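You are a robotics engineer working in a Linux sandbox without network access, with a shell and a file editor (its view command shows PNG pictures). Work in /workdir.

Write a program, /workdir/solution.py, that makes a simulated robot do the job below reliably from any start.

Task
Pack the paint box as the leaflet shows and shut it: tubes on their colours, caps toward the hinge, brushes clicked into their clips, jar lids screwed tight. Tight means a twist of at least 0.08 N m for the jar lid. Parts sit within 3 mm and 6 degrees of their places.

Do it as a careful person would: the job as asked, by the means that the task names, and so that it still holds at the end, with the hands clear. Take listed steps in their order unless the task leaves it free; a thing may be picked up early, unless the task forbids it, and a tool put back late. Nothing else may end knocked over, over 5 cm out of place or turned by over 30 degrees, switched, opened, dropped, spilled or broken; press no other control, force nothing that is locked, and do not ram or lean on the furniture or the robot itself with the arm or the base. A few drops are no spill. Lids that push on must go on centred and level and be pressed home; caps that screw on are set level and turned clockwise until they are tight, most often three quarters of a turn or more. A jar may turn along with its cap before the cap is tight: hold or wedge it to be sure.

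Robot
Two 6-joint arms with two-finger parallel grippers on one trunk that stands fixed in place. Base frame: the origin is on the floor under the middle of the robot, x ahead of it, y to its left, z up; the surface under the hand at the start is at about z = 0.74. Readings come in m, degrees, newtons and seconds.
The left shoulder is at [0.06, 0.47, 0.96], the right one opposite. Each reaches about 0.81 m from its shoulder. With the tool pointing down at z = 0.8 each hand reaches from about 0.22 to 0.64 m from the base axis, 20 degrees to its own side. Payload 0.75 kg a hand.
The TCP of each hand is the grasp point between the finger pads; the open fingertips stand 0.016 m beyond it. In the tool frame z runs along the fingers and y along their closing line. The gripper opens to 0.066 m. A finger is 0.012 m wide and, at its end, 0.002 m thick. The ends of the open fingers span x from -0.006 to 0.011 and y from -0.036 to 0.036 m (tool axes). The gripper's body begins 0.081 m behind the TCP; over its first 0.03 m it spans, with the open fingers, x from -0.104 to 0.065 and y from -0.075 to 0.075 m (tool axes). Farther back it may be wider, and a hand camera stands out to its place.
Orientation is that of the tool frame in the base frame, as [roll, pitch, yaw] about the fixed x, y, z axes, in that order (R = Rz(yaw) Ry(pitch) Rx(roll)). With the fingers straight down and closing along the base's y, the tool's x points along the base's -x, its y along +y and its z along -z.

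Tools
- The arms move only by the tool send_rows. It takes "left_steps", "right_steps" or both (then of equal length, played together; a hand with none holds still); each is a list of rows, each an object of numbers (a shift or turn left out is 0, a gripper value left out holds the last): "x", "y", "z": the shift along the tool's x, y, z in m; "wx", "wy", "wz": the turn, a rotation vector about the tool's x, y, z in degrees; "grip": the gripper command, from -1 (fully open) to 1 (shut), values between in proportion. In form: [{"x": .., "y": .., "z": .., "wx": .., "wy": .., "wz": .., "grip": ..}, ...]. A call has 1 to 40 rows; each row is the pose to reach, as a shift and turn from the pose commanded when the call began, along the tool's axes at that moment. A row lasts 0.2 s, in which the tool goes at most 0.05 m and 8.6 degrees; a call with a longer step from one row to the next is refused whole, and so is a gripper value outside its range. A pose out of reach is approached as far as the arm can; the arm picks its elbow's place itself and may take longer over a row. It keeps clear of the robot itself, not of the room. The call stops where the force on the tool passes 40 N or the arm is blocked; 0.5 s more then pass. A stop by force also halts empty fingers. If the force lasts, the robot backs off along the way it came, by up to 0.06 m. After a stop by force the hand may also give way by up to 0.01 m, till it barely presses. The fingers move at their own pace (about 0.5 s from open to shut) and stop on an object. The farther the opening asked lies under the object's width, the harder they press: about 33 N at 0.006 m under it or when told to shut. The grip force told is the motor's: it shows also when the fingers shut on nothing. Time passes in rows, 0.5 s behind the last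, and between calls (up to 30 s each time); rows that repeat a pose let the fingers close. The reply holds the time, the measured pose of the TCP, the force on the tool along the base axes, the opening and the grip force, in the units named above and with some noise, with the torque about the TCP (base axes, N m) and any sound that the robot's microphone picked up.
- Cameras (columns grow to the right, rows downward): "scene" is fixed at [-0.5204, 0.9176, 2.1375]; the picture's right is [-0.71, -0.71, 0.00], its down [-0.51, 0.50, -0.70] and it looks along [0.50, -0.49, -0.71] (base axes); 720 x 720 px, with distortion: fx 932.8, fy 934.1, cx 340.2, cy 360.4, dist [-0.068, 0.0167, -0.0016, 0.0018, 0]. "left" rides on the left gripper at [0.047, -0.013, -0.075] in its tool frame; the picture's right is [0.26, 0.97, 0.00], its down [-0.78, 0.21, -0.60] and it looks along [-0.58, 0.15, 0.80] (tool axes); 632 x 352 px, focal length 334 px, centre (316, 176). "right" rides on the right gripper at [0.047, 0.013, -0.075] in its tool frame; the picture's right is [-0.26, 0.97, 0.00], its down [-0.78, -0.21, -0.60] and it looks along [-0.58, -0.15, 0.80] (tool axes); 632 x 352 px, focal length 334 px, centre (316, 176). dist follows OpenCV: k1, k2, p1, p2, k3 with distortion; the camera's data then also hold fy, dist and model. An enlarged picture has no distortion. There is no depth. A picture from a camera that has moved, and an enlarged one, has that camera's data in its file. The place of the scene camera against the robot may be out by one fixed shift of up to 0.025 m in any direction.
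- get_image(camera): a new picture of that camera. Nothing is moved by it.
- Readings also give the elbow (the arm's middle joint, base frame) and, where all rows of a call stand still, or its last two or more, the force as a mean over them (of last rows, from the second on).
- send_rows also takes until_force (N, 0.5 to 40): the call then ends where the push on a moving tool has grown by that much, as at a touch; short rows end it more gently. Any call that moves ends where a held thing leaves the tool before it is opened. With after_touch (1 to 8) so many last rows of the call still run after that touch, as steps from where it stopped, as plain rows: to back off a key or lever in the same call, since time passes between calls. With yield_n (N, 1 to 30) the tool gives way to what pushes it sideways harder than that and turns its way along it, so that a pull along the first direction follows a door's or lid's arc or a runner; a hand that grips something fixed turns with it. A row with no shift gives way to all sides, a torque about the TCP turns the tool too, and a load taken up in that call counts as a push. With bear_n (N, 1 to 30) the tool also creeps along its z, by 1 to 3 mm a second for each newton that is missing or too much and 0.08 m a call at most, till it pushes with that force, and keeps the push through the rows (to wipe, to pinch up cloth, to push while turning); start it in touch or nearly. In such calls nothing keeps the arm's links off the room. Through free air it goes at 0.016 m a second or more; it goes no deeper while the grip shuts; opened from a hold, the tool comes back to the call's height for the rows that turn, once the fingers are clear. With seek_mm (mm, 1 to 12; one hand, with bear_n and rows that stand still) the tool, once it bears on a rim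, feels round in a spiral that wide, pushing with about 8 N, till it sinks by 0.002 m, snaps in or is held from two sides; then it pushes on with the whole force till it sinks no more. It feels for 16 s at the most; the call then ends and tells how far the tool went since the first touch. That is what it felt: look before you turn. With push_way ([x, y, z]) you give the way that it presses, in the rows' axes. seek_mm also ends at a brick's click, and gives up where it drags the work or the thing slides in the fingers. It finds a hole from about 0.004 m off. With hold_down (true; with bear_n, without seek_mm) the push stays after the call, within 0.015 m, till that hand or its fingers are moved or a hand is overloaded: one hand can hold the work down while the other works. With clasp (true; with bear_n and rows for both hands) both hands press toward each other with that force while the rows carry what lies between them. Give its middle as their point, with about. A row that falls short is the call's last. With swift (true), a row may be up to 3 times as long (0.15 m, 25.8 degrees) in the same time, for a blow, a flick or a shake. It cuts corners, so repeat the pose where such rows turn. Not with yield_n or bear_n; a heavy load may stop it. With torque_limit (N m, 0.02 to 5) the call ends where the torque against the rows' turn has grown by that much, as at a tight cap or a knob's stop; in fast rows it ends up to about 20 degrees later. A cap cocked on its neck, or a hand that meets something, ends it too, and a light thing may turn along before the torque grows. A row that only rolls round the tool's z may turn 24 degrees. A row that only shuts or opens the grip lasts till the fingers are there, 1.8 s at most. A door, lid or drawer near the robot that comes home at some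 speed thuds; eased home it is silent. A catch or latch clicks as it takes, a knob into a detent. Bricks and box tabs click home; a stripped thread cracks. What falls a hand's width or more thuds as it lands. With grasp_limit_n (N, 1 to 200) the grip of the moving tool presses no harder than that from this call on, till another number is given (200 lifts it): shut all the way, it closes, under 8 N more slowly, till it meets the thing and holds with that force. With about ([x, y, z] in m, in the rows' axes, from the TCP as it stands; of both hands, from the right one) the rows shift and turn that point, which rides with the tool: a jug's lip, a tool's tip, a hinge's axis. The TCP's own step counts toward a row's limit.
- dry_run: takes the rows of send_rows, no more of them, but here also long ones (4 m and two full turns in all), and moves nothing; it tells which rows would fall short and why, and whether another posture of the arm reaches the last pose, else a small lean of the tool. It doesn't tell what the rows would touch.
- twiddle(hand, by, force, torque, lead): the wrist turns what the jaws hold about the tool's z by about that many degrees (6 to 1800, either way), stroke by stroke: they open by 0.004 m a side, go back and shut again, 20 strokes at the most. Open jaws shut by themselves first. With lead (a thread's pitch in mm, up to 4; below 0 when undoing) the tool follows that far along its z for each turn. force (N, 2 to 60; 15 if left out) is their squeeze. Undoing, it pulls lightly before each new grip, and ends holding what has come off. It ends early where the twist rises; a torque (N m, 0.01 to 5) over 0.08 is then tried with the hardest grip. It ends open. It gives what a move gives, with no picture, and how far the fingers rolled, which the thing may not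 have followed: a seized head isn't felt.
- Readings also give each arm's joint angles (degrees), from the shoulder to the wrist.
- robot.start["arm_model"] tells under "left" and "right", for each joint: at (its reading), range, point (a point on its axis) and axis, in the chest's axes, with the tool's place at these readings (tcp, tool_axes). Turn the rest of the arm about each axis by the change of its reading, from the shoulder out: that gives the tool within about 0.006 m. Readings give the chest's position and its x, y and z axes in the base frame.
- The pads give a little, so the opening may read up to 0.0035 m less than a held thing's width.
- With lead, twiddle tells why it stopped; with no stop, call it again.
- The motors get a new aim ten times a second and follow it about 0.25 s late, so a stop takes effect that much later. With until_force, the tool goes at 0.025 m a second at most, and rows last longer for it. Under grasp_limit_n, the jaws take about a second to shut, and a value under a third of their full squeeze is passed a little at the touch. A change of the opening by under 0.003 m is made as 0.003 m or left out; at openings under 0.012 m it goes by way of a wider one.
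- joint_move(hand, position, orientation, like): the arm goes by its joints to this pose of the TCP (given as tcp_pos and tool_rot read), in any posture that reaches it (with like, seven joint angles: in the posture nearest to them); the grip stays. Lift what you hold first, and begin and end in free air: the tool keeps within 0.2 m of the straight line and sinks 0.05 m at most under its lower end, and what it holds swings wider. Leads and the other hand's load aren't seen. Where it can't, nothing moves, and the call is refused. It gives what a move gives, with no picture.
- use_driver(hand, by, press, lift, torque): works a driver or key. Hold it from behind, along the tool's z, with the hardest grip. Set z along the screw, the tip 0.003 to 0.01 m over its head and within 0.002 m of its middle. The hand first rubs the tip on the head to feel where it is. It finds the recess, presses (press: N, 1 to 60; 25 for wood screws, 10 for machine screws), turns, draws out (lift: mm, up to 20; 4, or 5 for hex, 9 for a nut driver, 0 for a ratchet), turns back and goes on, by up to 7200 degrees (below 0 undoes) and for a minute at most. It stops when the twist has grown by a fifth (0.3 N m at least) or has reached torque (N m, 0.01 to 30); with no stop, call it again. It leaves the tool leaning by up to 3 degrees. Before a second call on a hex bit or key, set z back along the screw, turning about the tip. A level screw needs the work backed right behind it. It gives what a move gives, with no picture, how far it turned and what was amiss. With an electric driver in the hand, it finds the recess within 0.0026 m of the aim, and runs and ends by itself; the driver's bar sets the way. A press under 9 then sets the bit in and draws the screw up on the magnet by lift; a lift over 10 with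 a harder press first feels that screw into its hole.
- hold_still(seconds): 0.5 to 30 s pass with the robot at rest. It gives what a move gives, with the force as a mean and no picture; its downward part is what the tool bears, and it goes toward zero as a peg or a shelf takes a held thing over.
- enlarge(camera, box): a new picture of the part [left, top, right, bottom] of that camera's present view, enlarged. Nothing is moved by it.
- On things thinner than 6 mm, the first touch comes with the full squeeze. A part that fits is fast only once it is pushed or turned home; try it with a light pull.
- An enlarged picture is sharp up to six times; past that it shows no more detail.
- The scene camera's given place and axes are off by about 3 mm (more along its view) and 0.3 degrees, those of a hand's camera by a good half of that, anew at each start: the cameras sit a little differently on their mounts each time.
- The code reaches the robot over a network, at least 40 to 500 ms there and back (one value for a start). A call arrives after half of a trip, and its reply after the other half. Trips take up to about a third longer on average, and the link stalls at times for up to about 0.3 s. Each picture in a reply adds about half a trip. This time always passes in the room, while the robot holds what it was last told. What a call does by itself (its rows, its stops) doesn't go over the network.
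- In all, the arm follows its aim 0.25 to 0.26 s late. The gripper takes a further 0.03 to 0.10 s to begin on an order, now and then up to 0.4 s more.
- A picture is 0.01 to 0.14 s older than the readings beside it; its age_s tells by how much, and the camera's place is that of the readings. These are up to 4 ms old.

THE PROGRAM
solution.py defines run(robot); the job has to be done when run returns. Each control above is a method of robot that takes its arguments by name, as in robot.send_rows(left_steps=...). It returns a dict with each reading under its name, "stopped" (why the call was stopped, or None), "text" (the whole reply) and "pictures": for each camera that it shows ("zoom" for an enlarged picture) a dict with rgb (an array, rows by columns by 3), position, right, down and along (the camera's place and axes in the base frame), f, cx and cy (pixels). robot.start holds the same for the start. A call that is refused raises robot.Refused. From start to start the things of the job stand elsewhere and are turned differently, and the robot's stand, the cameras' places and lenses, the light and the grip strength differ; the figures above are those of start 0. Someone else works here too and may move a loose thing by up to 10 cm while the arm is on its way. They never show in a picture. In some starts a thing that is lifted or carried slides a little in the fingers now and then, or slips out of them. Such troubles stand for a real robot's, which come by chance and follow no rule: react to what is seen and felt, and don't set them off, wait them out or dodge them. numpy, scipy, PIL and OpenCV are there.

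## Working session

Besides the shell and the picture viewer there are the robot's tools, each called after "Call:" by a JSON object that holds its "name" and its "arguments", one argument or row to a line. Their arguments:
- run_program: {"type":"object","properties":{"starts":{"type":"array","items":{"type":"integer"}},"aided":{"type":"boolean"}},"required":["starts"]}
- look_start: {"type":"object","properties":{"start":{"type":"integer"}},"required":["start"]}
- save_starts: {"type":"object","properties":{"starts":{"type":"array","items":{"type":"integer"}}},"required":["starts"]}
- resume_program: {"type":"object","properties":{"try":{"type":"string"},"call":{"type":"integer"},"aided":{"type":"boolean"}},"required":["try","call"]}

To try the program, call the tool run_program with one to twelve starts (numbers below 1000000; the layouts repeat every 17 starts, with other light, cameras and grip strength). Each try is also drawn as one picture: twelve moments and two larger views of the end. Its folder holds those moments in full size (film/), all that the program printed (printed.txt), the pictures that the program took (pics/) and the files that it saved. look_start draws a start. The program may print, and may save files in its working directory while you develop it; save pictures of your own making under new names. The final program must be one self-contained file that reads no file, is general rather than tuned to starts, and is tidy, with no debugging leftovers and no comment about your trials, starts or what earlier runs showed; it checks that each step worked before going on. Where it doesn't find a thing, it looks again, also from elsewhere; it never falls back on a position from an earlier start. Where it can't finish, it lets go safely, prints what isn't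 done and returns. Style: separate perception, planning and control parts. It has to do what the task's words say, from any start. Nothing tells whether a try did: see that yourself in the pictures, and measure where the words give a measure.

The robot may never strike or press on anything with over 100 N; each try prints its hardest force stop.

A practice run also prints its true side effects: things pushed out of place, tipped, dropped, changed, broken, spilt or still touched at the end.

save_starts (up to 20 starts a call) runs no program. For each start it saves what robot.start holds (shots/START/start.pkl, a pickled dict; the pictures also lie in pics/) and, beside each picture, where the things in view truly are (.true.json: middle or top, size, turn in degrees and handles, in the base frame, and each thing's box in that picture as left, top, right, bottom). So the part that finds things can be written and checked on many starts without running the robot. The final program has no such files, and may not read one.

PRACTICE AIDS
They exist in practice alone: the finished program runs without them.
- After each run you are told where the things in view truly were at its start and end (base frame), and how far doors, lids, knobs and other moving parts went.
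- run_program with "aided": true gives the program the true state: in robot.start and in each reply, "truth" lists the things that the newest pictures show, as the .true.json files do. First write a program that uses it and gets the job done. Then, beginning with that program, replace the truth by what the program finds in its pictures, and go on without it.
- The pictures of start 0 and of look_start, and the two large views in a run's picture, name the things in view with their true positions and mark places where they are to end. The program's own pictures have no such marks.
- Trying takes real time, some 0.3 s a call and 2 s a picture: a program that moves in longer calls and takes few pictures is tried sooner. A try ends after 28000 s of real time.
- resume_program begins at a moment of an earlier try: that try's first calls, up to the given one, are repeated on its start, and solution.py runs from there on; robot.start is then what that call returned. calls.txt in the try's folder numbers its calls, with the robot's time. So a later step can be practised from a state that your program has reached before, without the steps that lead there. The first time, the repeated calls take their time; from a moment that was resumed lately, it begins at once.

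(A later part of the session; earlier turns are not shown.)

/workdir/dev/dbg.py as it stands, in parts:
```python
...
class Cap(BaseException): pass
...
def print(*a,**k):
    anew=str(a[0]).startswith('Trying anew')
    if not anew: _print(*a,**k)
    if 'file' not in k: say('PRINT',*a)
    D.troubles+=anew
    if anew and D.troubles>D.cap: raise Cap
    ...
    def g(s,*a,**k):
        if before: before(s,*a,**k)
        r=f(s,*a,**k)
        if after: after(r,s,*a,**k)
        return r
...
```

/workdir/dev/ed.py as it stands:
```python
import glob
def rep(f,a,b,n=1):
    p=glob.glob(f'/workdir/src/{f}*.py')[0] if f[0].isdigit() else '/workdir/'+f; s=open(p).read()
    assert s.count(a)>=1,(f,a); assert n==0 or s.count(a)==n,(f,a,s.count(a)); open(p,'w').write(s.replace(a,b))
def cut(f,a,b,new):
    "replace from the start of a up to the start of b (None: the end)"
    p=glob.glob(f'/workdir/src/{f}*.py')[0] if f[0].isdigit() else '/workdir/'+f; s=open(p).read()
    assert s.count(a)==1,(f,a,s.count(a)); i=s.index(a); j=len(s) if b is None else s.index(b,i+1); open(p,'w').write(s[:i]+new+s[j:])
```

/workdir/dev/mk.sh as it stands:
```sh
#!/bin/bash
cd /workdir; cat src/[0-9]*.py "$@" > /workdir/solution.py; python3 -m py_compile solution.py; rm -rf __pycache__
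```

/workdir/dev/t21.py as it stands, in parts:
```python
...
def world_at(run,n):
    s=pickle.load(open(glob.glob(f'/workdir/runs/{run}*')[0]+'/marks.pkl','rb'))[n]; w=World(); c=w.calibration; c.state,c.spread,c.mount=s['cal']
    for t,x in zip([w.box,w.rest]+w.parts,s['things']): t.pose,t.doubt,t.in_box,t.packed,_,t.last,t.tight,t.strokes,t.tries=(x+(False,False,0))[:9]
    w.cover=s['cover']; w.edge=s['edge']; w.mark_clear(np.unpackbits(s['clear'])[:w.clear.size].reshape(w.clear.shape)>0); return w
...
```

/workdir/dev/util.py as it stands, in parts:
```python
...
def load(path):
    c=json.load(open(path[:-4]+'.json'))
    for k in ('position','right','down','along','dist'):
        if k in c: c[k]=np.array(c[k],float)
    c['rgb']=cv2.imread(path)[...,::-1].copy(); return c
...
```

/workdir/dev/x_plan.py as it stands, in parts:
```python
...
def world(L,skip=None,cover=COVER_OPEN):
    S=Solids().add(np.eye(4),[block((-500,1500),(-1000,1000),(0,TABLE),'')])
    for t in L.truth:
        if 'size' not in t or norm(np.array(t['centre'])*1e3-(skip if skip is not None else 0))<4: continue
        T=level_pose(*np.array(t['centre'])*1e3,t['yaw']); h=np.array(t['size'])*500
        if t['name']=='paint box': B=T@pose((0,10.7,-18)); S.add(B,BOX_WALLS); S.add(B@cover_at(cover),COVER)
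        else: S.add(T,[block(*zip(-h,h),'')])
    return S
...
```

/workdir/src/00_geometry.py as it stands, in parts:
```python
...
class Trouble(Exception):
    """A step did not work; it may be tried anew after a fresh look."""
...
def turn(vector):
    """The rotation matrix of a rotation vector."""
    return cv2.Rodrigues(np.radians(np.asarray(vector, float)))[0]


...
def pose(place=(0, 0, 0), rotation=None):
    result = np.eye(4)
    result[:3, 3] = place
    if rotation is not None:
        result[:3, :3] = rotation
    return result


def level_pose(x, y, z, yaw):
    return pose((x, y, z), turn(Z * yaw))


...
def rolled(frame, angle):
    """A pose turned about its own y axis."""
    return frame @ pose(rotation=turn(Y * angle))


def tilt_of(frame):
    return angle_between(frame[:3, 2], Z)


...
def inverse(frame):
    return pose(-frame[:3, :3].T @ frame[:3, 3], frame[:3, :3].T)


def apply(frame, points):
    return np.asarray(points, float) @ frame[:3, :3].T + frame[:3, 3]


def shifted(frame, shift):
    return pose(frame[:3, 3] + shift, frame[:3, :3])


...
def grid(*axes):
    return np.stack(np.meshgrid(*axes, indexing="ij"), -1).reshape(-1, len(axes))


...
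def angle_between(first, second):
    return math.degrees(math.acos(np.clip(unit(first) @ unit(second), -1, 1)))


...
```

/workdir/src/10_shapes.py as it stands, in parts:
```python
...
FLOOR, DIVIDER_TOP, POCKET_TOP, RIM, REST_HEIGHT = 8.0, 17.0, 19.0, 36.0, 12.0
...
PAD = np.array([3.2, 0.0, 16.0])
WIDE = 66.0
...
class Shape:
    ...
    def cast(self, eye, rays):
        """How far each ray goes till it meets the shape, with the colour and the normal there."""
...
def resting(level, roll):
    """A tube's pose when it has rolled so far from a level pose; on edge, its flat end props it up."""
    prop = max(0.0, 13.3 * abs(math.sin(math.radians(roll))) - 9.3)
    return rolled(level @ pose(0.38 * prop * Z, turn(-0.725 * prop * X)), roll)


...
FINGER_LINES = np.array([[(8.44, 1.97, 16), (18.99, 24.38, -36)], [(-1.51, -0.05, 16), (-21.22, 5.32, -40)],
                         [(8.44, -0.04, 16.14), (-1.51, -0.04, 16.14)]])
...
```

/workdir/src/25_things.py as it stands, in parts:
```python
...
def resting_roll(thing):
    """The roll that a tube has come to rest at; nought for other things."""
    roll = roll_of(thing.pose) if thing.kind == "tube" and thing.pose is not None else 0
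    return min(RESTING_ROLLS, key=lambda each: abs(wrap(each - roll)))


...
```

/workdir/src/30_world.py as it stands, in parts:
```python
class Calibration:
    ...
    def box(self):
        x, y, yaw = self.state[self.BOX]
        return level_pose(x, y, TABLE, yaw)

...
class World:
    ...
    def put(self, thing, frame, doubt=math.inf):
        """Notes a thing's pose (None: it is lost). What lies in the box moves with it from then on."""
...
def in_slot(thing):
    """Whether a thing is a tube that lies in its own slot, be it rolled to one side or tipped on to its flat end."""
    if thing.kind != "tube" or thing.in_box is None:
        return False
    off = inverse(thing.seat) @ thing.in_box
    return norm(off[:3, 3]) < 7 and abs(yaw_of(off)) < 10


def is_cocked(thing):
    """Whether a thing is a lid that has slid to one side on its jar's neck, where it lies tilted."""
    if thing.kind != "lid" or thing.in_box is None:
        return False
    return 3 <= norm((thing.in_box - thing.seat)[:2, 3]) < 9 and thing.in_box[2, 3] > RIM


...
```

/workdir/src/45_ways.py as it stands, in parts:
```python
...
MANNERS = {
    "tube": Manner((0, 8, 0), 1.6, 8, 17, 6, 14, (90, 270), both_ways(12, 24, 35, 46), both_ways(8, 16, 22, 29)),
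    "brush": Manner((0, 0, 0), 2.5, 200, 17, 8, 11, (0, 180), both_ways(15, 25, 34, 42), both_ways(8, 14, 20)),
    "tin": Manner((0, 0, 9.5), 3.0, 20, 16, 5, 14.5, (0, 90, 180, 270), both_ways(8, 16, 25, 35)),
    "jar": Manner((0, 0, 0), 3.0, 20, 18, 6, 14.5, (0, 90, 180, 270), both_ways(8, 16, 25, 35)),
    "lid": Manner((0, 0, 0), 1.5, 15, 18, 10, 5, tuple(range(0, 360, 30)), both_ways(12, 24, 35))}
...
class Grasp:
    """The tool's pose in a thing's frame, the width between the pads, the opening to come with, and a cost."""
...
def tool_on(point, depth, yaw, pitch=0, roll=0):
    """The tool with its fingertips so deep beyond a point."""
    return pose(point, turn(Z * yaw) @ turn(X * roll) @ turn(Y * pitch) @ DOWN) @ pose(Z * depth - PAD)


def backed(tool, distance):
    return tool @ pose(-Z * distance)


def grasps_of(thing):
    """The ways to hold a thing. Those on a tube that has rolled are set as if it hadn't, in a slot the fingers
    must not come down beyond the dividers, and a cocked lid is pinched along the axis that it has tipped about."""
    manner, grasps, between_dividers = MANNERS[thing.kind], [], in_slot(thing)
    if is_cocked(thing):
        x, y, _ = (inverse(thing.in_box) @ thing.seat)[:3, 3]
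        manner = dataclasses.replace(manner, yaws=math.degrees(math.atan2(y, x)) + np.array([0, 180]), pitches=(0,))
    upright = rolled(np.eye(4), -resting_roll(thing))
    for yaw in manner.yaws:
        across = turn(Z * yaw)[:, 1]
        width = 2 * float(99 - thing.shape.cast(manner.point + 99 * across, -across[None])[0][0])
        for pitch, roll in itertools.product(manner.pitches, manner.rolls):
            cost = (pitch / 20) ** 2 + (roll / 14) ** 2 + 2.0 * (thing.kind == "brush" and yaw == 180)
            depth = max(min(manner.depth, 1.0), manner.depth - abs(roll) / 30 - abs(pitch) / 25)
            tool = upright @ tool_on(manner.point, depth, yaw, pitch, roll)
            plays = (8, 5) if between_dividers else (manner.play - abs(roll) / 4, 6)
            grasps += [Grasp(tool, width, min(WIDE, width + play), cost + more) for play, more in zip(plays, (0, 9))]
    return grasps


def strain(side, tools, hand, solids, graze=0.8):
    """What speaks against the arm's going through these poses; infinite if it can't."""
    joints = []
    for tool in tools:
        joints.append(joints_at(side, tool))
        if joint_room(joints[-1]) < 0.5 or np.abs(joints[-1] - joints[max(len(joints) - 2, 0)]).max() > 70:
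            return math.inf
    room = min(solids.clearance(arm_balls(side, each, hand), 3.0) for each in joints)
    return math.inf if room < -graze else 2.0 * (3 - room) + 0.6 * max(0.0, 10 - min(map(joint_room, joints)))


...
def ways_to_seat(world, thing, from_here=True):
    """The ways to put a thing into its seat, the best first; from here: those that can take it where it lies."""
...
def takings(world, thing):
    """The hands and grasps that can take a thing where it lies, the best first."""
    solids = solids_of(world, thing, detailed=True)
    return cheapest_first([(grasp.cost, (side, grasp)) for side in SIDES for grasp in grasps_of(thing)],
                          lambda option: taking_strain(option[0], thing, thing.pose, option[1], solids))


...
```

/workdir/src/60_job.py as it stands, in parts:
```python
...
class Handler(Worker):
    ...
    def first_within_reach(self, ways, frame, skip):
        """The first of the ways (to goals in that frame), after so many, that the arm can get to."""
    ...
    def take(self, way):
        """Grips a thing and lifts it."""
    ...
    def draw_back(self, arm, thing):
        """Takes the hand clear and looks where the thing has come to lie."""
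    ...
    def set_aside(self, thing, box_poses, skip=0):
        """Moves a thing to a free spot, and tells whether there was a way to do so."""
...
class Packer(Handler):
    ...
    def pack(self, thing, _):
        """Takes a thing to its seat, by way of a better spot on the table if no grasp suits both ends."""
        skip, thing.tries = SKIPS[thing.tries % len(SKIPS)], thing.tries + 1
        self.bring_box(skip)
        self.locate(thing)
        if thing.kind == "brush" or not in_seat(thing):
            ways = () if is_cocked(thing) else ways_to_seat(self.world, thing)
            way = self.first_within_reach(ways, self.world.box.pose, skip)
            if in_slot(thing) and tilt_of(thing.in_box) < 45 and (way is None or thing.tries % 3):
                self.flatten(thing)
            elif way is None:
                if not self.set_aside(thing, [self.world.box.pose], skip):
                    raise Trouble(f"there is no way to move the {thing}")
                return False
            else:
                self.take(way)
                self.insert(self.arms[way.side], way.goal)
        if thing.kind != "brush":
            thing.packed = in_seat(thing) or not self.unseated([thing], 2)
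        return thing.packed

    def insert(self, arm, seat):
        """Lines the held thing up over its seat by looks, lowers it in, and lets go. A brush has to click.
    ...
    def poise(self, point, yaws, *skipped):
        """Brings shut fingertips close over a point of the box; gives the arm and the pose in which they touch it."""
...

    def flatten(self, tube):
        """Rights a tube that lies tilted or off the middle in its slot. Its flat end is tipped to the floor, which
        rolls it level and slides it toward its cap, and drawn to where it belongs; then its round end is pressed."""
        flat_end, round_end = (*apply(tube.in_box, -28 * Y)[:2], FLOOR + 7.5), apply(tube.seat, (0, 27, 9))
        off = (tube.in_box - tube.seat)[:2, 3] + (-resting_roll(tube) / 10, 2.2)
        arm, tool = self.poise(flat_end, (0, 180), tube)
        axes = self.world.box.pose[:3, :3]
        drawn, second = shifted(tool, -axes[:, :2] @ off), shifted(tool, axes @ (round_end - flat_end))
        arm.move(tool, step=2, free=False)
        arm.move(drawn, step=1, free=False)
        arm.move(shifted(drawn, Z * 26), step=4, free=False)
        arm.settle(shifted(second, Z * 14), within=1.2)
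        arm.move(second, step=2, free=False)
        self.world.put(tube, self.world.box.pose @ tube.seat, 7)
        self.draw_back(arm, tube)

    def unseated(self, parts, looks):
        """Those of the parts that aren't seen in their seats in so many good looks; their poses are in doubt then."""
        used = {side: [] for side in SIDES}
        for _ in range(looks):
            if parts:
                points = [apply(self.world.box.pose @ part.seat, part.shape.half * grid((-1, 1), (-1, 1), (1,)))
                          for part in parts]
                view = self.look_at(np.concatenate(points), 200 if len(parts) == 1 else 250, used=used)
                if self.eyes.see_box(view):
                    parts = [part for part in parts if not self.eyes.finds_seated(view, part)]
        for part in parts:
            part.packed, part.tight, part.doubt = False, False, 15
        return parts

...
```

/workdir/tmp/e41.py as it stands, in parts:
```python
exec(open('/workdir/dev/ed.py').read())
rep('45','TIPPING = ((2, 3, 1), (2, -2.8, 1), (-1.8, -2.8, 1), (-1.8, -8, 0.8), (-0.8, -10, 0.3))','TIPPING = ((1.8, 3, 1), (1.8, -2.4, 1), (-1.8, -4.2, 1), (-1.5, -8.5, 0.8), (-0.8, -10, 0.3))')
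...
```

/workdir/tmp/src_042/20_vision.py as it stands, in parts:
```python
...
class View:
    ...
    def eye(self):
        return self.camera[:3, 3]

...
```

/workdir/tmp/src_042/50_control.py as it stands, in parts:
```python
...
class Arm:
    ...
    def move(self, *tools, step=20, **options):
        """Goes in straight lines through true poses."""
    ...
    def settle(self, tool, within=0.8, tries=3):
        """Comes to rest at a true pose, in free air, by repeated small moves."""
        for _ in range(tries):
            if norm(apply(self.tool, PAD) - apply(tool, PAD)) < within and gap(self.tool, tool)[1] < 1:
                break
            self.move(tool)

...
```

```bash
cd /workdir && python3 - <<'E'
exec(open('dev/ed.py').read())
cut('60','    def flatten(self, tube):','    def unseated(','''    def flatten(self, tube):
        """Rights a tube that lies tilted in its slot. Its flat end is tipped to the floor, which rolls it level
        and slides it toward its cap; then its round end is pressed."""
        flat_end, round_end = (*apply(tube.in_box, -28 * Y)[:2], FLOOR + 7.5), apply(tube.seat, (0, 27, 9))
        arm, tool = self.poise(flat_end, (0, 180), tube)
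        second = shifted(tool, self.world.box.pose[:3, :3] @ (round_end - flat_end))
        arm.move(tool, step=2, free=False)
        arm.move(shifted(tool, Z * 26), step=4, free=False)
        arm.settle(shifted(second, Z * 14), within=1.2)
        arm.move(second, step=2, free=False)
        self.world.put(tube, self.world.box.pose @ tube.seat, 7)
        self.draw_back(arm, tube)

''')
rep('60','''            ways = () if is_cocked(thing) else ways_to_seat(self.world, thing)
            way = self.first_within_reach(ways, self.world.box.pose, skip)
            if in_slot(thing) and tilt_of(thing.in_box) < 45 and (way is None or thing.tries % 3):
                self.flatten(thing)
            elif way is None:
                if not self.set_aside(thing, [self.world.box.pose], skip):
                    raise Trouble(f"there is no way to move the {thing}")
                return False
            else:
                self.take(way)
                self.insert(self.arms[way.side], way.goal)
''','''            ways = () if is_cocked(thing) else ways_to_seat(self.world, thing)
            if comes_right_by_pressing(thing) and thing.tries % 3:
                self.flatten(thing)
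            elif way := self.first_within_reach(ways, self.world.box.pose, skip):
                self.take(way)
                self.insert(self.arms[way.side], way.goal)
            elif self.set_aside(thing, [self.world.box.pose], skip):
                return False
            elif in_slot(thing):
                self.flatten(thing)
            else:
                raise Trouble(f"there is no way to move the {thing}")
''')
rep('30','''def is_cocked(thing):''','''def comes_right_by_pressing(thing):
    """Whether a thing is a tube that lies tilted in its slot and will be in the middle of it once it is level."""
    if not in_slot(thing):
        return False
    return 4 < tilt_of(thing.in_box) < 45 and abs((thing.in_box - thing.seat)[0, 3] - resting_roll(thing) / 9) < 2.3


def is_cocked(thing):''')
cut('45','def grasps_of(thing):','def strain(','''def over_dividers(tube, tool, opening):
    """How far a hand has to stay back from a tube in its slot so that no pad comes down beyond a divider."""
    tips = apply(tube.in_box @ tool, grid(FINGER_LINES[2, :, 0], (-opening / 2, opening / 2), PAD[2:]))
    return (DIVIDER_TOP + 1 - tips[np.abs(tips[:, 0] - tube.seat[0, 3]) > 14.2, 2]).max(initial=0)


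def grasps_of(thing):
    """The ways to hold a thing. Those on a tube that has rolled are set as if it hadn't, those in a slot are shallow
    where a divider is near, and a cocked lid is pinched along the axis that it has tipped about."""
    manner, grasps, between_dividers = MANNERS[thing.kind], [], in_slot(thing)
    if is_cocked(thing):
        x, y, _ = (inverse(thing.in_box) @ thing.seat)[:3, 3]
        manner = dataclasses.replace(manner, yaws=math.degrees(math.atan2(y, x)) + np.array([0, 180]), pitches=(0,))
    upright = rolled(np.eye(4), -resting_roll(thing))
    for yaw in manner.yaws:
        across = turn(Z * yaw)[:, 1]
        width = 2 * float(99 - thing.shape.cast(manner.point + 99 * across, -across[None])[0][0])
        for pitch, roll in itertools.product(manner.pitches, manner.rolls):
            cost = (pitch / 20) ** 2 + (roll / 14) ** 2 + 2.0 * (thing.kind == "brush" and yaw == 180)
            depth = max(min(manner.depth, 1.0), manner.depth - abs(roll) / 30 - abs(pitch) / 25)
            tool = upright @ tool_on(manner.point, depth, yaw, pitch, roll)
            for play, more in zip((8, 5) if between_dividers else (manner.play - abs(roll) / 4, 6), (0, 9)):
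                back = over_dividers(thing, tool, width + play) if between_dividers else 0
                if back < depth + 3.4:
                    grasps.append(Grasp(backed(tool, back), width, min(WIDE, width + play), cost + more + 2 * back))
    return grasps


''')
E
cat dev/t25.py; cat dev/t21.py | head -30
```

```text
# ideal play-through of the planning from a mark: box moves, set-asides, ways to seats, routes
src=open('/workdir/dev/t21.py').read().split("if __name__")[0]; exec(src)
def routed(w,side,tool,opening):
    try: route(side,np.array(PARKING[0],float)*(OUTWARD[side],1,1,1,1,1),joints_at(side,tool),hand_balls(opening),solids_of(w)); return ''
    except Trouble: return ' NO-ROUTE'
def aside(w,part,path):
    way=next(ways_aside(w,part,path),None)
    if way is None: print('   NO WAY ASIDE',part); return False
    print('   aside',part,way.side,part.pose[:2,3].round(),'->',way.goal[:2,3],routed(w,way.side,backed(part.pose@way.grasp.tool,BACK),way.grasp.opening)); w.put(part,way.goal,3); return True
def play(w,seats=True):
    covered,back=None,[]
    for _ in range(24):
        if is_handy(w):
            t=time.time(); covered,back=covered_part(w),[w.box.pose]; print('   covered',covered,'%.1fs'%(time.time()-t))
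            if covered is None: break
        elif covered is not None and aside(w,covered,[w.box.pose]+back): covered,back=None,[]
        t=time.time(); way,path,in_way=plan_drag(w,covered,collections.Counter())
        if not any(aside(w,p,path+back) for p in in_way):
            print('   drag',way.side,apply(way.grasp.tool,PAD).round(),'tilt %.0f'%angle_between(way.grasp.tool[:3,2],-Z),len(way.goal),'of',len(path)-1,way.goal[-1][:2,3].round(),round(yaw_of(way.goal[-1])),'footing %.0f'%min(footing(w,p) for p in way.goal),'%.0fs'%(time.time()-t),routed(w,way.side,backed(w.box.pose@way.grasp.tool,BACK),way.grasp.opening))
            w.put_box(way.goal[-1]); w.mark_clear(footprint_distance(OPEN_BOX,w.box.pose,CELLS)<20)
    for part in w.parts*seats:
        if part.pose is None: print('   missing',part); continue
        for k in range(3):
            way=next(ways_to_seat(w,part),None)
            if way is not None:
                r=routed(w,way.side,backed(part.pose@way.grasp.tool,BACK),way.grasp.opening)
                if r: print('   ',part,r)
                w.put(part,w.box.pose@way.goal,3)
                if part.kind=='brush':
                    side,tool=plan_touch(w,part.seat[:3,3]+Z*BRUSH_RADIUS[part.colour],(90,270),{**{s:np.array(PARKING[0],float)*(OUTWARD[s],1,1,1,1,1) for s in SIDES},way.side:joints_at(way.side,backed(part.pose@way.grasp.tool,BACK))},part); print('   ',part,way.side,'press',side,'%.0f'%angle_between(tool[:3,2],-Z),routed(w,side,backed(w.box.pose@tool,40),0))
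                break
            if not aside(w,part,[w.box.pose]): break
if __name__=='__main__':
    for a in sys.argv[1:]:
        run,n=(a.split(':')+[None])[:2]; ms=sorted(pickle.load(open(glob.glob(f'/workdir/runs/{run}*')[0]+'/marks.pkl','rb')))
        w=world_at(run,int(n) if n else ms[1]); print(a,w.box.pose[:2,3].round(),round(yaw_of(w.box.pose)),'edge',w.edge)
        try: play(w)
        except Trouble as e: print('   TROUBLE',e)
# plan view of a run's world at a mark
exec(open('/workdir/dev/replay.py').read())
def world_at(run,n):
    s=pickle.load(open(glob.glob(f'/workdir/runs/{run}*')[0]+'/marks.pkl','rb'))[n]; w=World(); c=w.calibration; c.state,c.spread,c.mount=s['cal']
    for t,x in zip([w.box,w.rest]+w.parts,s['things']): t.pose,t.doubt,t.in_box,t.packed,_,t.last,t.tight,t.strokes,t.tries=(x+(False,False,0))[:9]
    w.cover=s['cover']; w.edge=s['edge']; w.mark_clear(np.unpackbits(s['clear'])[:w.clear.size].reshape(w.clear.shape)>0); return w
def plan_view(w,paths=()):
    im=np.full((800,1440,3),255,'u1'); px=lambda p:np.c_[720-p[...,1].ravel(),900-p[...,0].ravel()].round().astype('i4')
    for p in px(CELLS[w.clutter]): cv2.circle(im,tuple(p),2,(190,190,190),-1)
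    for shape,T in w.bodies(): cv2.polylines(im,[cv2.convexHull(px(apply(T,shape.corners)))],True,(0,0,0),1)
    for T in paths: cv2.polylines(im,[cv2.convexHull(px(apply(T,SWEPT.corners)))],True,(0,0,255),1)
    cv2.line(im,(0,int(900-w.edge)),(1440,int(900-w.edge)),(255,0,0)); return im
if __name__=='__main__':
    w=world_at(sys.argv[1],int(sys.argv[2])); t=time.time(); P=box_paths(w,box_corners(w)); print(len(P),time.time()-t,[(round(p.cost,1),len(p.poses),p.usable,list(map(str,p.in_way))) for p in P[:3]])
    cv2.imwrite('/workdir/tmp/a.png',cv2.resize(plan_view(w,P[0].poses[:P[0].usable] if P else ()),None,fx=.75,fy=.75,interpolation=cv2.INTER_AREA))
```

```bash
cd /workdir && dev/mk.sh && cat > dev/t43.py <<'E'
# which ways exist for a tube at any offset in its slot
src=open('/workdir/dev/t21.py').read().split("if __name__")[0]; exec(src)
w=world_at('043_start65',1045)
for k in (0,3,6):
  t=w.parts[k]
  for x,yaw,roll in ((0,0,0),(2.3,-2,0),(4,-3,0),(-2.3,2,0),(-4,3,0),(0,0,30),(0,0,-30),(2.5,-2,-30),(-2.5,2,30)):
    w.put(t,w.box.pose@resting(t.seat@level_pose(x,1,0,yaw),roll),3)
    a=next(ways_to_seat(w,t),None); b=next(takings(w,t),None)
    d=lambda g:'-' if g is None else '%s open %.0f tips %s'%(round(angle_between((t.pose@g.tool)[:3,2],-Z)),g.opening,apply(t.in_box@g.tool,grid((3.2,),(-g.opening/2,g.opening/2),(16,)))[:,[0,2]].ravel()-(t.seat[0,3],0,t.seat[0,3],0))
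    print(t,x,roll,'press',comes_right_by_pressing(t),'| direct',d(a and a.grasp),'| out',d(b and b[1]))
  w.put(t,w.box.pose@t.seat,3)
E
python3 dev/t43.py; python3 - <<'E'
import pickle,glob
for r in sorted(glob.glob('/workdir/runs/04[23]_*')):
    s=pickle.load(open(r+'/snaps.pkl','rb')); last={}
    for x in s:
        for t in x['truth']:
            if 'tube' in t['name']: last[t['name']]=t.get('tilt')
    print(r[-11:],{k.split()[0]:v for k,v in last.items() if v and v>2})
E
```

```text
white tube 0 0 press False | direct 16 open 24 tips [ 11.24  13.17 -11.83  19.78] | out 16 open 24 tips [-11.83  19.78  11.24  13.17]
white tube 2.3 0 press False | direct 8 open 27 tips [ 16.27  17.96 -10.45  21.72] | out 8 open 27 tips [ 16.27  17.96 -10.45  21.72]
white tube 4 0 press False | direct 8 open 27 tips [-8.6  21.72 18.1  17.96] | out 8 open 27 tips [-8.6  21.72 18.1  17.96]
white tube -2.3 0 press False | direct - | out -
white tube -4 0 press False | direct - | out -
white tube 0 30 press False | direct - | out 16 open 24 tips [-11.83  19.78  11.24  13.17]
white tube 0 -30 press False | direct - | out 16 open 24 tips [-11.83  19.78  11.24  13.17]
white tube 2.5 -30 press False | direct - | out 8 open 27 tips [ 16.47  17.96 -10.25  21.72]
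white tube -2.5 30 press False | direct - | out -
red tube 0 0 press False | direct 0 open 27 tips [ 13.5  15.9 -13.5  15.9] | out 8 open 27 tips [ 13.55  18.06 -13.18  14.3 ]
red tube 2.3 0 press False | direct 8 open 27 tips [-10.6   14.3   16.13  18.06] | out 8 open 27 tips [-10.6   14.3   16.13  18.06]
red tube 4 0 press False | direct 8 open 27 tips [-8.75 14.3  17.95 18.06] | out 8 open 27 tips [-8.75 14.3  17.95 18.06]
red tube -2.3 0 press False | direct 0 open 27 tips [-16.07  18.    10.91  18.  ] | out 8 open 27 tips [-16.13  18.06  10.6   14.3 ]
red tube -4 0 press False | direct 8 open 27 tips [  8.75  14.3  -17.95  18.06] | out 8 open 27 tips [  8.75  14.3  -17.95  18.06]
red tube 0 30 press False | direct 8 open 27 tips [ 13.18  14.3  -13.55  18.06] | out 8 open 27 tips [ 13.55  18.06 -13.18  14.3 ]
red tube 0 -30 press False | direct 16 open 27 tips [-12.68  12.75  13.27  20.2 ] | out 8 open 27 tips [ 13.55  18.06 -13.18  14.3 ]
red tube 2.5 -30 press False | direct 16 open 27 tips [-9.9  12.75 16.04 20.2 ] | out 8 open 27 tips [-10.4   14.3   16.33  18.06]
red tube -2.5 30 press False | direct 16 open 27 tips [-16.04  20.2    9.9   12.75] | out 8 open 27 tips [-16.33  18.06  10.4   14.3 ]
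green tube 0 0 press False | direct 8 open 27 tips [-13.18  14.3   13.55  18.06] | out 8 open 27 tips [-13.18  14.3   13.55  18.06]
green tube 2.3 0 press False | direct 8 open 27 tips [-10.6   14.3   16.13  18.06] | out 8 open 27 tips [-10.6   14.3   16.13  18.06]
green tube 4 0 press False | direct 8 open 27 tips [-8.75 14.3  17.95 18.06] | out 8 open 27 tips [-8.75 14.3  17.95 18.06]
green tube -2.3 0 press False | direct 0 open 27 tips [-16.07  18.    10.91  18.  ] | out 0 open 27 tips [ 10.91  18.   -16.07  18.  ]
green tube -4 0 press False | direct 0 open 27 tips [  9.06  18.   -17.9   18.  ] | out 0 open 27 tips [  9.06  18.   -17.9   18.  ]
green tube 0 30 press False | direct 0 open 27 tips [ 13.5  15.9 -13.5  15.9] | out 8 open 27 tips [-13.18  14.3   13.55  18.06]
green tube 0 -30 press False | direct - | out 8 open 27 tips [-13.18  14.3   13.55  18.06]
green tube 2.5 -30 press False | direct - | out 8 open 27 tips [-10.4   14.3   16.33  18.06]
green tube -2.5 30 press False | direct 0 open 27 tips [ 10.71  18.   -16.27  18.  ] | out 0 open 27 tips [ 10.71  18.   -16.27  18.  ]
042_start35 {}
042_start37 {}
042_start38 {}
042_start39 {}
042_start40 {}
042_start41 {}
042_start42 {}
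042_start43 {}
042_start44 {}
042_start45 {}
042_start48 {'blue': 30}
042_start50 {}
043_start51 {'red': 90}
043_start52 {'purple': 180}
043_start53 {}
043_start55 {}
043_start56 {}
043_start58 {'white': 8}
043_start59 {}
043_start60 {}
043_start63 {}
043_start64 {}
043_start65 {}
043_start66 {'red': 180}
```

```bash
cd /workdir && dev/seg.sh 043_start58 150 200 170 | grep -v "boxfit" ; echo ...; dev/seg.sh 043_start58 378 396 170 | grep -v "boxfit"; sed -n '/    def confirm/,/    def still_shows/p' src/30_world.py; sed -n '/    def finds_seated/,/^    def /p' src/30_world.py; python3 - <<'E'
import pickle,glob
s=pickle.load(open('/workdir/runs/043_start58/snaps.pkl','rb'))
print([(x['n'],t.get('tilt')) for x in s for t in x['truth'] if t['name']=='white paint tube' and x['n']>140][::3])
print([t for t in s[-12]['truth'] if 'tube' in t['name']][:2])
E
```

```text
[150] settled [-0.1 0.1 0.2] 0.4
[151] held 0.78 250 [ 0.1 -0.1 -0.3 -0. -0. 0. ] est [-0.9 -0.2 21.4 0.3] true [-0.7 -0.3 21.5 0. ] tilt 4
[152] settled [-0.5 -0.6 0.1] 0.1
[153] height [ 0.4 0.5 -0.3]
[153] settled [ 0.4 0.5 -0.3] 0.3
[153] lowered True [0.4 0.5 3.5]
[154] grip 26.7 -> 23.8
[155] released [-0.7 0.7 0.5 6. ] tilt 15
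[158] ok white tube sup 0.98 n 86 col 0.66 sh 0.79 [343.4 147. 755.5] err [-3.6 1. -1.5 1.8] -30 -23.376251565109982
[160] ok white tube sup 0.91 n 147 col 0.68 sh 1.00 [343.1 146.1 758.1] err [-3.9 0.1 1.1 0.2] -30 -25.644578527721062
[162] ok white tube sup 0.96 n 121 col 0.70 sh 1.00 [343.2 146.1 758. ] err [-3.8 0.1 1. 0.2] -30 -26.6547335050069
[162] packed white tube False (array([-3.7, 0.5, -2. , 5.8]), -30) true [-1.7 0.7 -0.5 4. ] tilt 30
[162] ===== pack white tube 1 t=372 real=496
[164] ok white tube sup 0.93 n 125 col 0.45 sh 1.00 [343.2 146.2 758.1] err [-3.8 0.2 1.1 0.2] -30 -27.620040363512015
[164] righting white tube
[168] settled [ 0.2 -0.3 -0.6] 0.2
[168] poised left (np.float64(-125.73468649729719), np.float64(-78.05736192088831), 15.5) tilt 0 [ -51. 29. 106. -0. 45. -139.]
[171] settled [ 0.5 0.8 -0.1] 0.3
[175] ok white tube sup 0.90 n 191 col 0.75 sh 1.00 [344.3 141.6 757.5] err [-3.7 -0.4 0.5 -0.2] 0 2.72688955682197
[175] righted [ 2.3 1.8 -0.5 -2. ] tilt 0
[177] ok white tube sup 0.92 n 133 col 0.79 sh 1.00 [344.6 141.4 757.5] err [-3.4 -0.6 0.5 -0.2] 0 2.898559917109451
[179] ok white tube sup 0.96 n 150 col 0.83 sh 1.00 [344.7 141.7 757.5] err [-3.3 -0.3 0.5 -0.1] 0 2.2122828771522824
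[179] packed white tube False (array([ 1.9, 1.9, -0. , -2.3]), 0) true [ 2.3 1.8 -0.5 -2. ] tilt 0
[179] ===== pack white tube 2 t=407 real=530
[181] ok white tube sup 0.87 n 132 col 0.82 sh 0.99 [344.6 141.5 757.5] err [-3.4 -0.5 0.5 -0.2] 0 2.3250373716684782
[181] take white tube left [344.6 141.5 757.5] tilt 16 [-53. 42. 85. 11. 66. -55.]
[183] ok white tube sup 0.97 n 101 col 0.81 sh 0.52 [344.7 141.5 757.5] err [-3.3 -0.5 0.5 -0.3] 0 3.3752879516193723
[184] settled [ 0.8 -0. 0.1] 0.2
[185] ok white tube sup 1.00 n 121 col 0.80 sh 0.56 [344.9 141.7 757.5] err [-3.1 -0.3 0.5 -0.3] 0 3.743665270844809
[188] settled [ 0.6 -1.7 4.6] 0.4
[189] grip 0.0 -> 18.7
[190] ! send_rows ['stopped in row 5 (left hand): the held thing left the tool; the commanded pose is now the measured one']
[190] PRINT Trying anew: stopped in row 5 (left hand): the held thing left the tool; the commanded pose is now the measured one.
[190] recover path, step=max(step, 25), **options) ~~~~~~~~~~~^^^^^^^^^^^^^^^^^^^^^^^^^^^^^^^^^^^^^ File "solution.py", line 2171, in follow reply = self.send(aims + aims
[191] grip 8.0 -> 7.9
[195] ===== pack white tube 3 t=435 real=558
[197] seek_in_box white tube True [-4.1 -0. 4. 1. ]
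[199] aside white tube
[200] take white tube left [349.7 143.5 757.6] tilt 59 [-56. 49. 74. 17. 81. 121.]
...
[379] ok white tube sup 0.94 n 72 col 0.71 sh 0.51 [345.7 147.1 755.5] err [-3.3 -1.9 -1.5 3.1] -30 -39.11076983635127
[379] PRINT Trying anew: the white tube lies otherwise than planned.
[379] recover py", line 2705, in pack self.take(way) ~~~~~~~~~^^^^^ File "solution.py", line 3004, in g r=f(s,*a,**k) File "solution.py", line 2494, in take self.come_in(
[382] ===== pack white tube 1 t=747 real=886
[382] righting white tube
[386] settled [0.4 0.6 0.2] 0.2
[386] poised left (np.float64(-123.88447268847386), np.float64(-76.20027968182622), 15.5) tilt 0 [ -51. 29. 106. 0. 45. -139.]
[389] settled [-0.5 0.3 -0.9] 0.2
[393] ok white tube sup 0.74 n 155 col 0.74 sh 1.00 [344.5 146.1 758.1] err [-3.5 0.1 0.1 -0.3] 0 None
[393] righted [0.8 1.5 0.5 1. ] tilt 11
[395] ok white tube sup 0.81 n 133 col 0.72 sh 1.00 [344.4 145.6 757.5] err [-3.6 -0.4 -0.5 -0.5] 0 None
[395] packed white tube True (array([ 1.1, 1.5, -0. , 0.1]), 0) true [0.8 1.5 0.5 1. ] tilt 11
[395] ===== pack red brush 0 t=771 real=910
[395] take red brush right [ 438. -384.1 755.5] tilt 17 [ 5. 34. 102. 16. 56. 13.]
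    def confirm(self, view, thing, guess, spread, slack):
        """Rates the thing near the guess, where it may lie the other way round, and a tube may have rolled."""
        rating, frame = self.rate(view, thing, guess, spread, slack)
        if thing.period == 360 and 0 < rating < 1.6:
            other_rating, other = self.rate(view, thing, frame @ HALF_TURN, spread, slack)
            if other_rating > rating + 0.15 * (thing.in_box is not None):
                rating, frame = other_rating, other
        if thing.kind == "tube" and norm(guess[:3, 3] - view.eye) < (280 if rating else 320):
            return self.best_roll(view, thing, frame if rating else guess, spread, slack)
        return rating, frame

    def best_roll(self, view, tube, frame, spread, slack):
        """Rates a tube on each of the sides that it can rest on, and picks one by its outline, its label and its
        last known roll. In the box a wall may hide the label."""
        level = levelled(frame, self.world.level_of(tube, frame))
        fits = [self.rate(view, tube, resting(level, roll), spread, slack) for roll in RESTING_ROLLS[:4]]
        rating, tipped = self.rate(view, tube, level @ TIPPED, spread, slack)
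        fits.append((max(rating - 0.12, 0), tipped))
        label = label_roll(view, max(fits, key=first_of)[1])
        overturned = label == 180 and footprint_distance(BOX_HULL, self.world.box.pose, frame[:2, 3]) > 0
        likely, weight = (roll_of(frame), 0.1) if label in (None, 180) else (label, 0.3)

        def merit(fit):
            off = roll_of(fit[1]) - likely
            ruled_out = fit[0] == 0 or (overturned and abs(roll_of(fit[1])) < 60)
            return fit[0] - weight * min(abs(wrap(off, 180)) / 30, 1.3) ** 2 - abs(wrap(off)) / 1e4 - 9 * ruled_out
        return max(fits + [(rating, rolled(each, 180)) for rating, each in fits], key=merit)

    def share_shown(self, view, thing, frame):
        return colour_score(view, thing, frame, self.world.bodies(thing))[1]

    def still_shows(self, view, thing):
    def finds_seated(self, view, part):
        """Whether a part is seen where it belongs; if not, its known pose stays as it was."""
        before = copy.copy(part)
        shows = part.in_box is not None and self.share_shown(view, part, part.pose) > 0.5
        if shows and self.see(view, part) and in_seat(part):
            return True
        part.pose, part.in_box, part.doubt = before.pose, before.in_box, before.doubt
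        return False

    def is_down(self, view, lid):
[(141, 0), (151, 4), (160, 30), (166, 30), (177, 0), (183, 0), (197, 16), (205, 16), (216, 16), (228, 16), (235, 16), (243, 16), (253, 16), (261, 16), (271, 17), (279, 17), (293, 17), (304, 20), (312, 20), (325, 30), (331, 30), (344, 30), (353, 30), (360, 30), (368, 30), (379, 30), (385, 30), (397, 11), (408, 11), (423, 11), (438, 11), (447, 10), (460, 10), (470, 10), (478, 10), (494, 10), (509, 10), (519, 10), (532, 10), (541, 10), (551, 10), (562, 10), (576, 10), (588, 10), (602, 10), (614, 10), (630, 10), (639, 10), (652, 10), (666, 10), (676, 9), (689, 9), (725, 9), (747, 9), (755, 9), (770, 9), (788, 9), (821, 9), (826, 9), (833, 9), (859, 8)]
[{'name': 'white paint tube', 'centre': [0.348, 0.146, 0.758], 'size': [0.027, 0.098, 0.019], 'yaw': -92.0, 'tilt': 9, 'foot_top_z': [0.742, 0.775]}, {'name': 'yellow paint tube', 'centre': [0.343, 0.114, 0.757], 'size': [0.027, 0.098, 0.019], 'yaw': -94.0, 'tilt': 0, 'foot_top_z': [0.748, 0.767]}]
```

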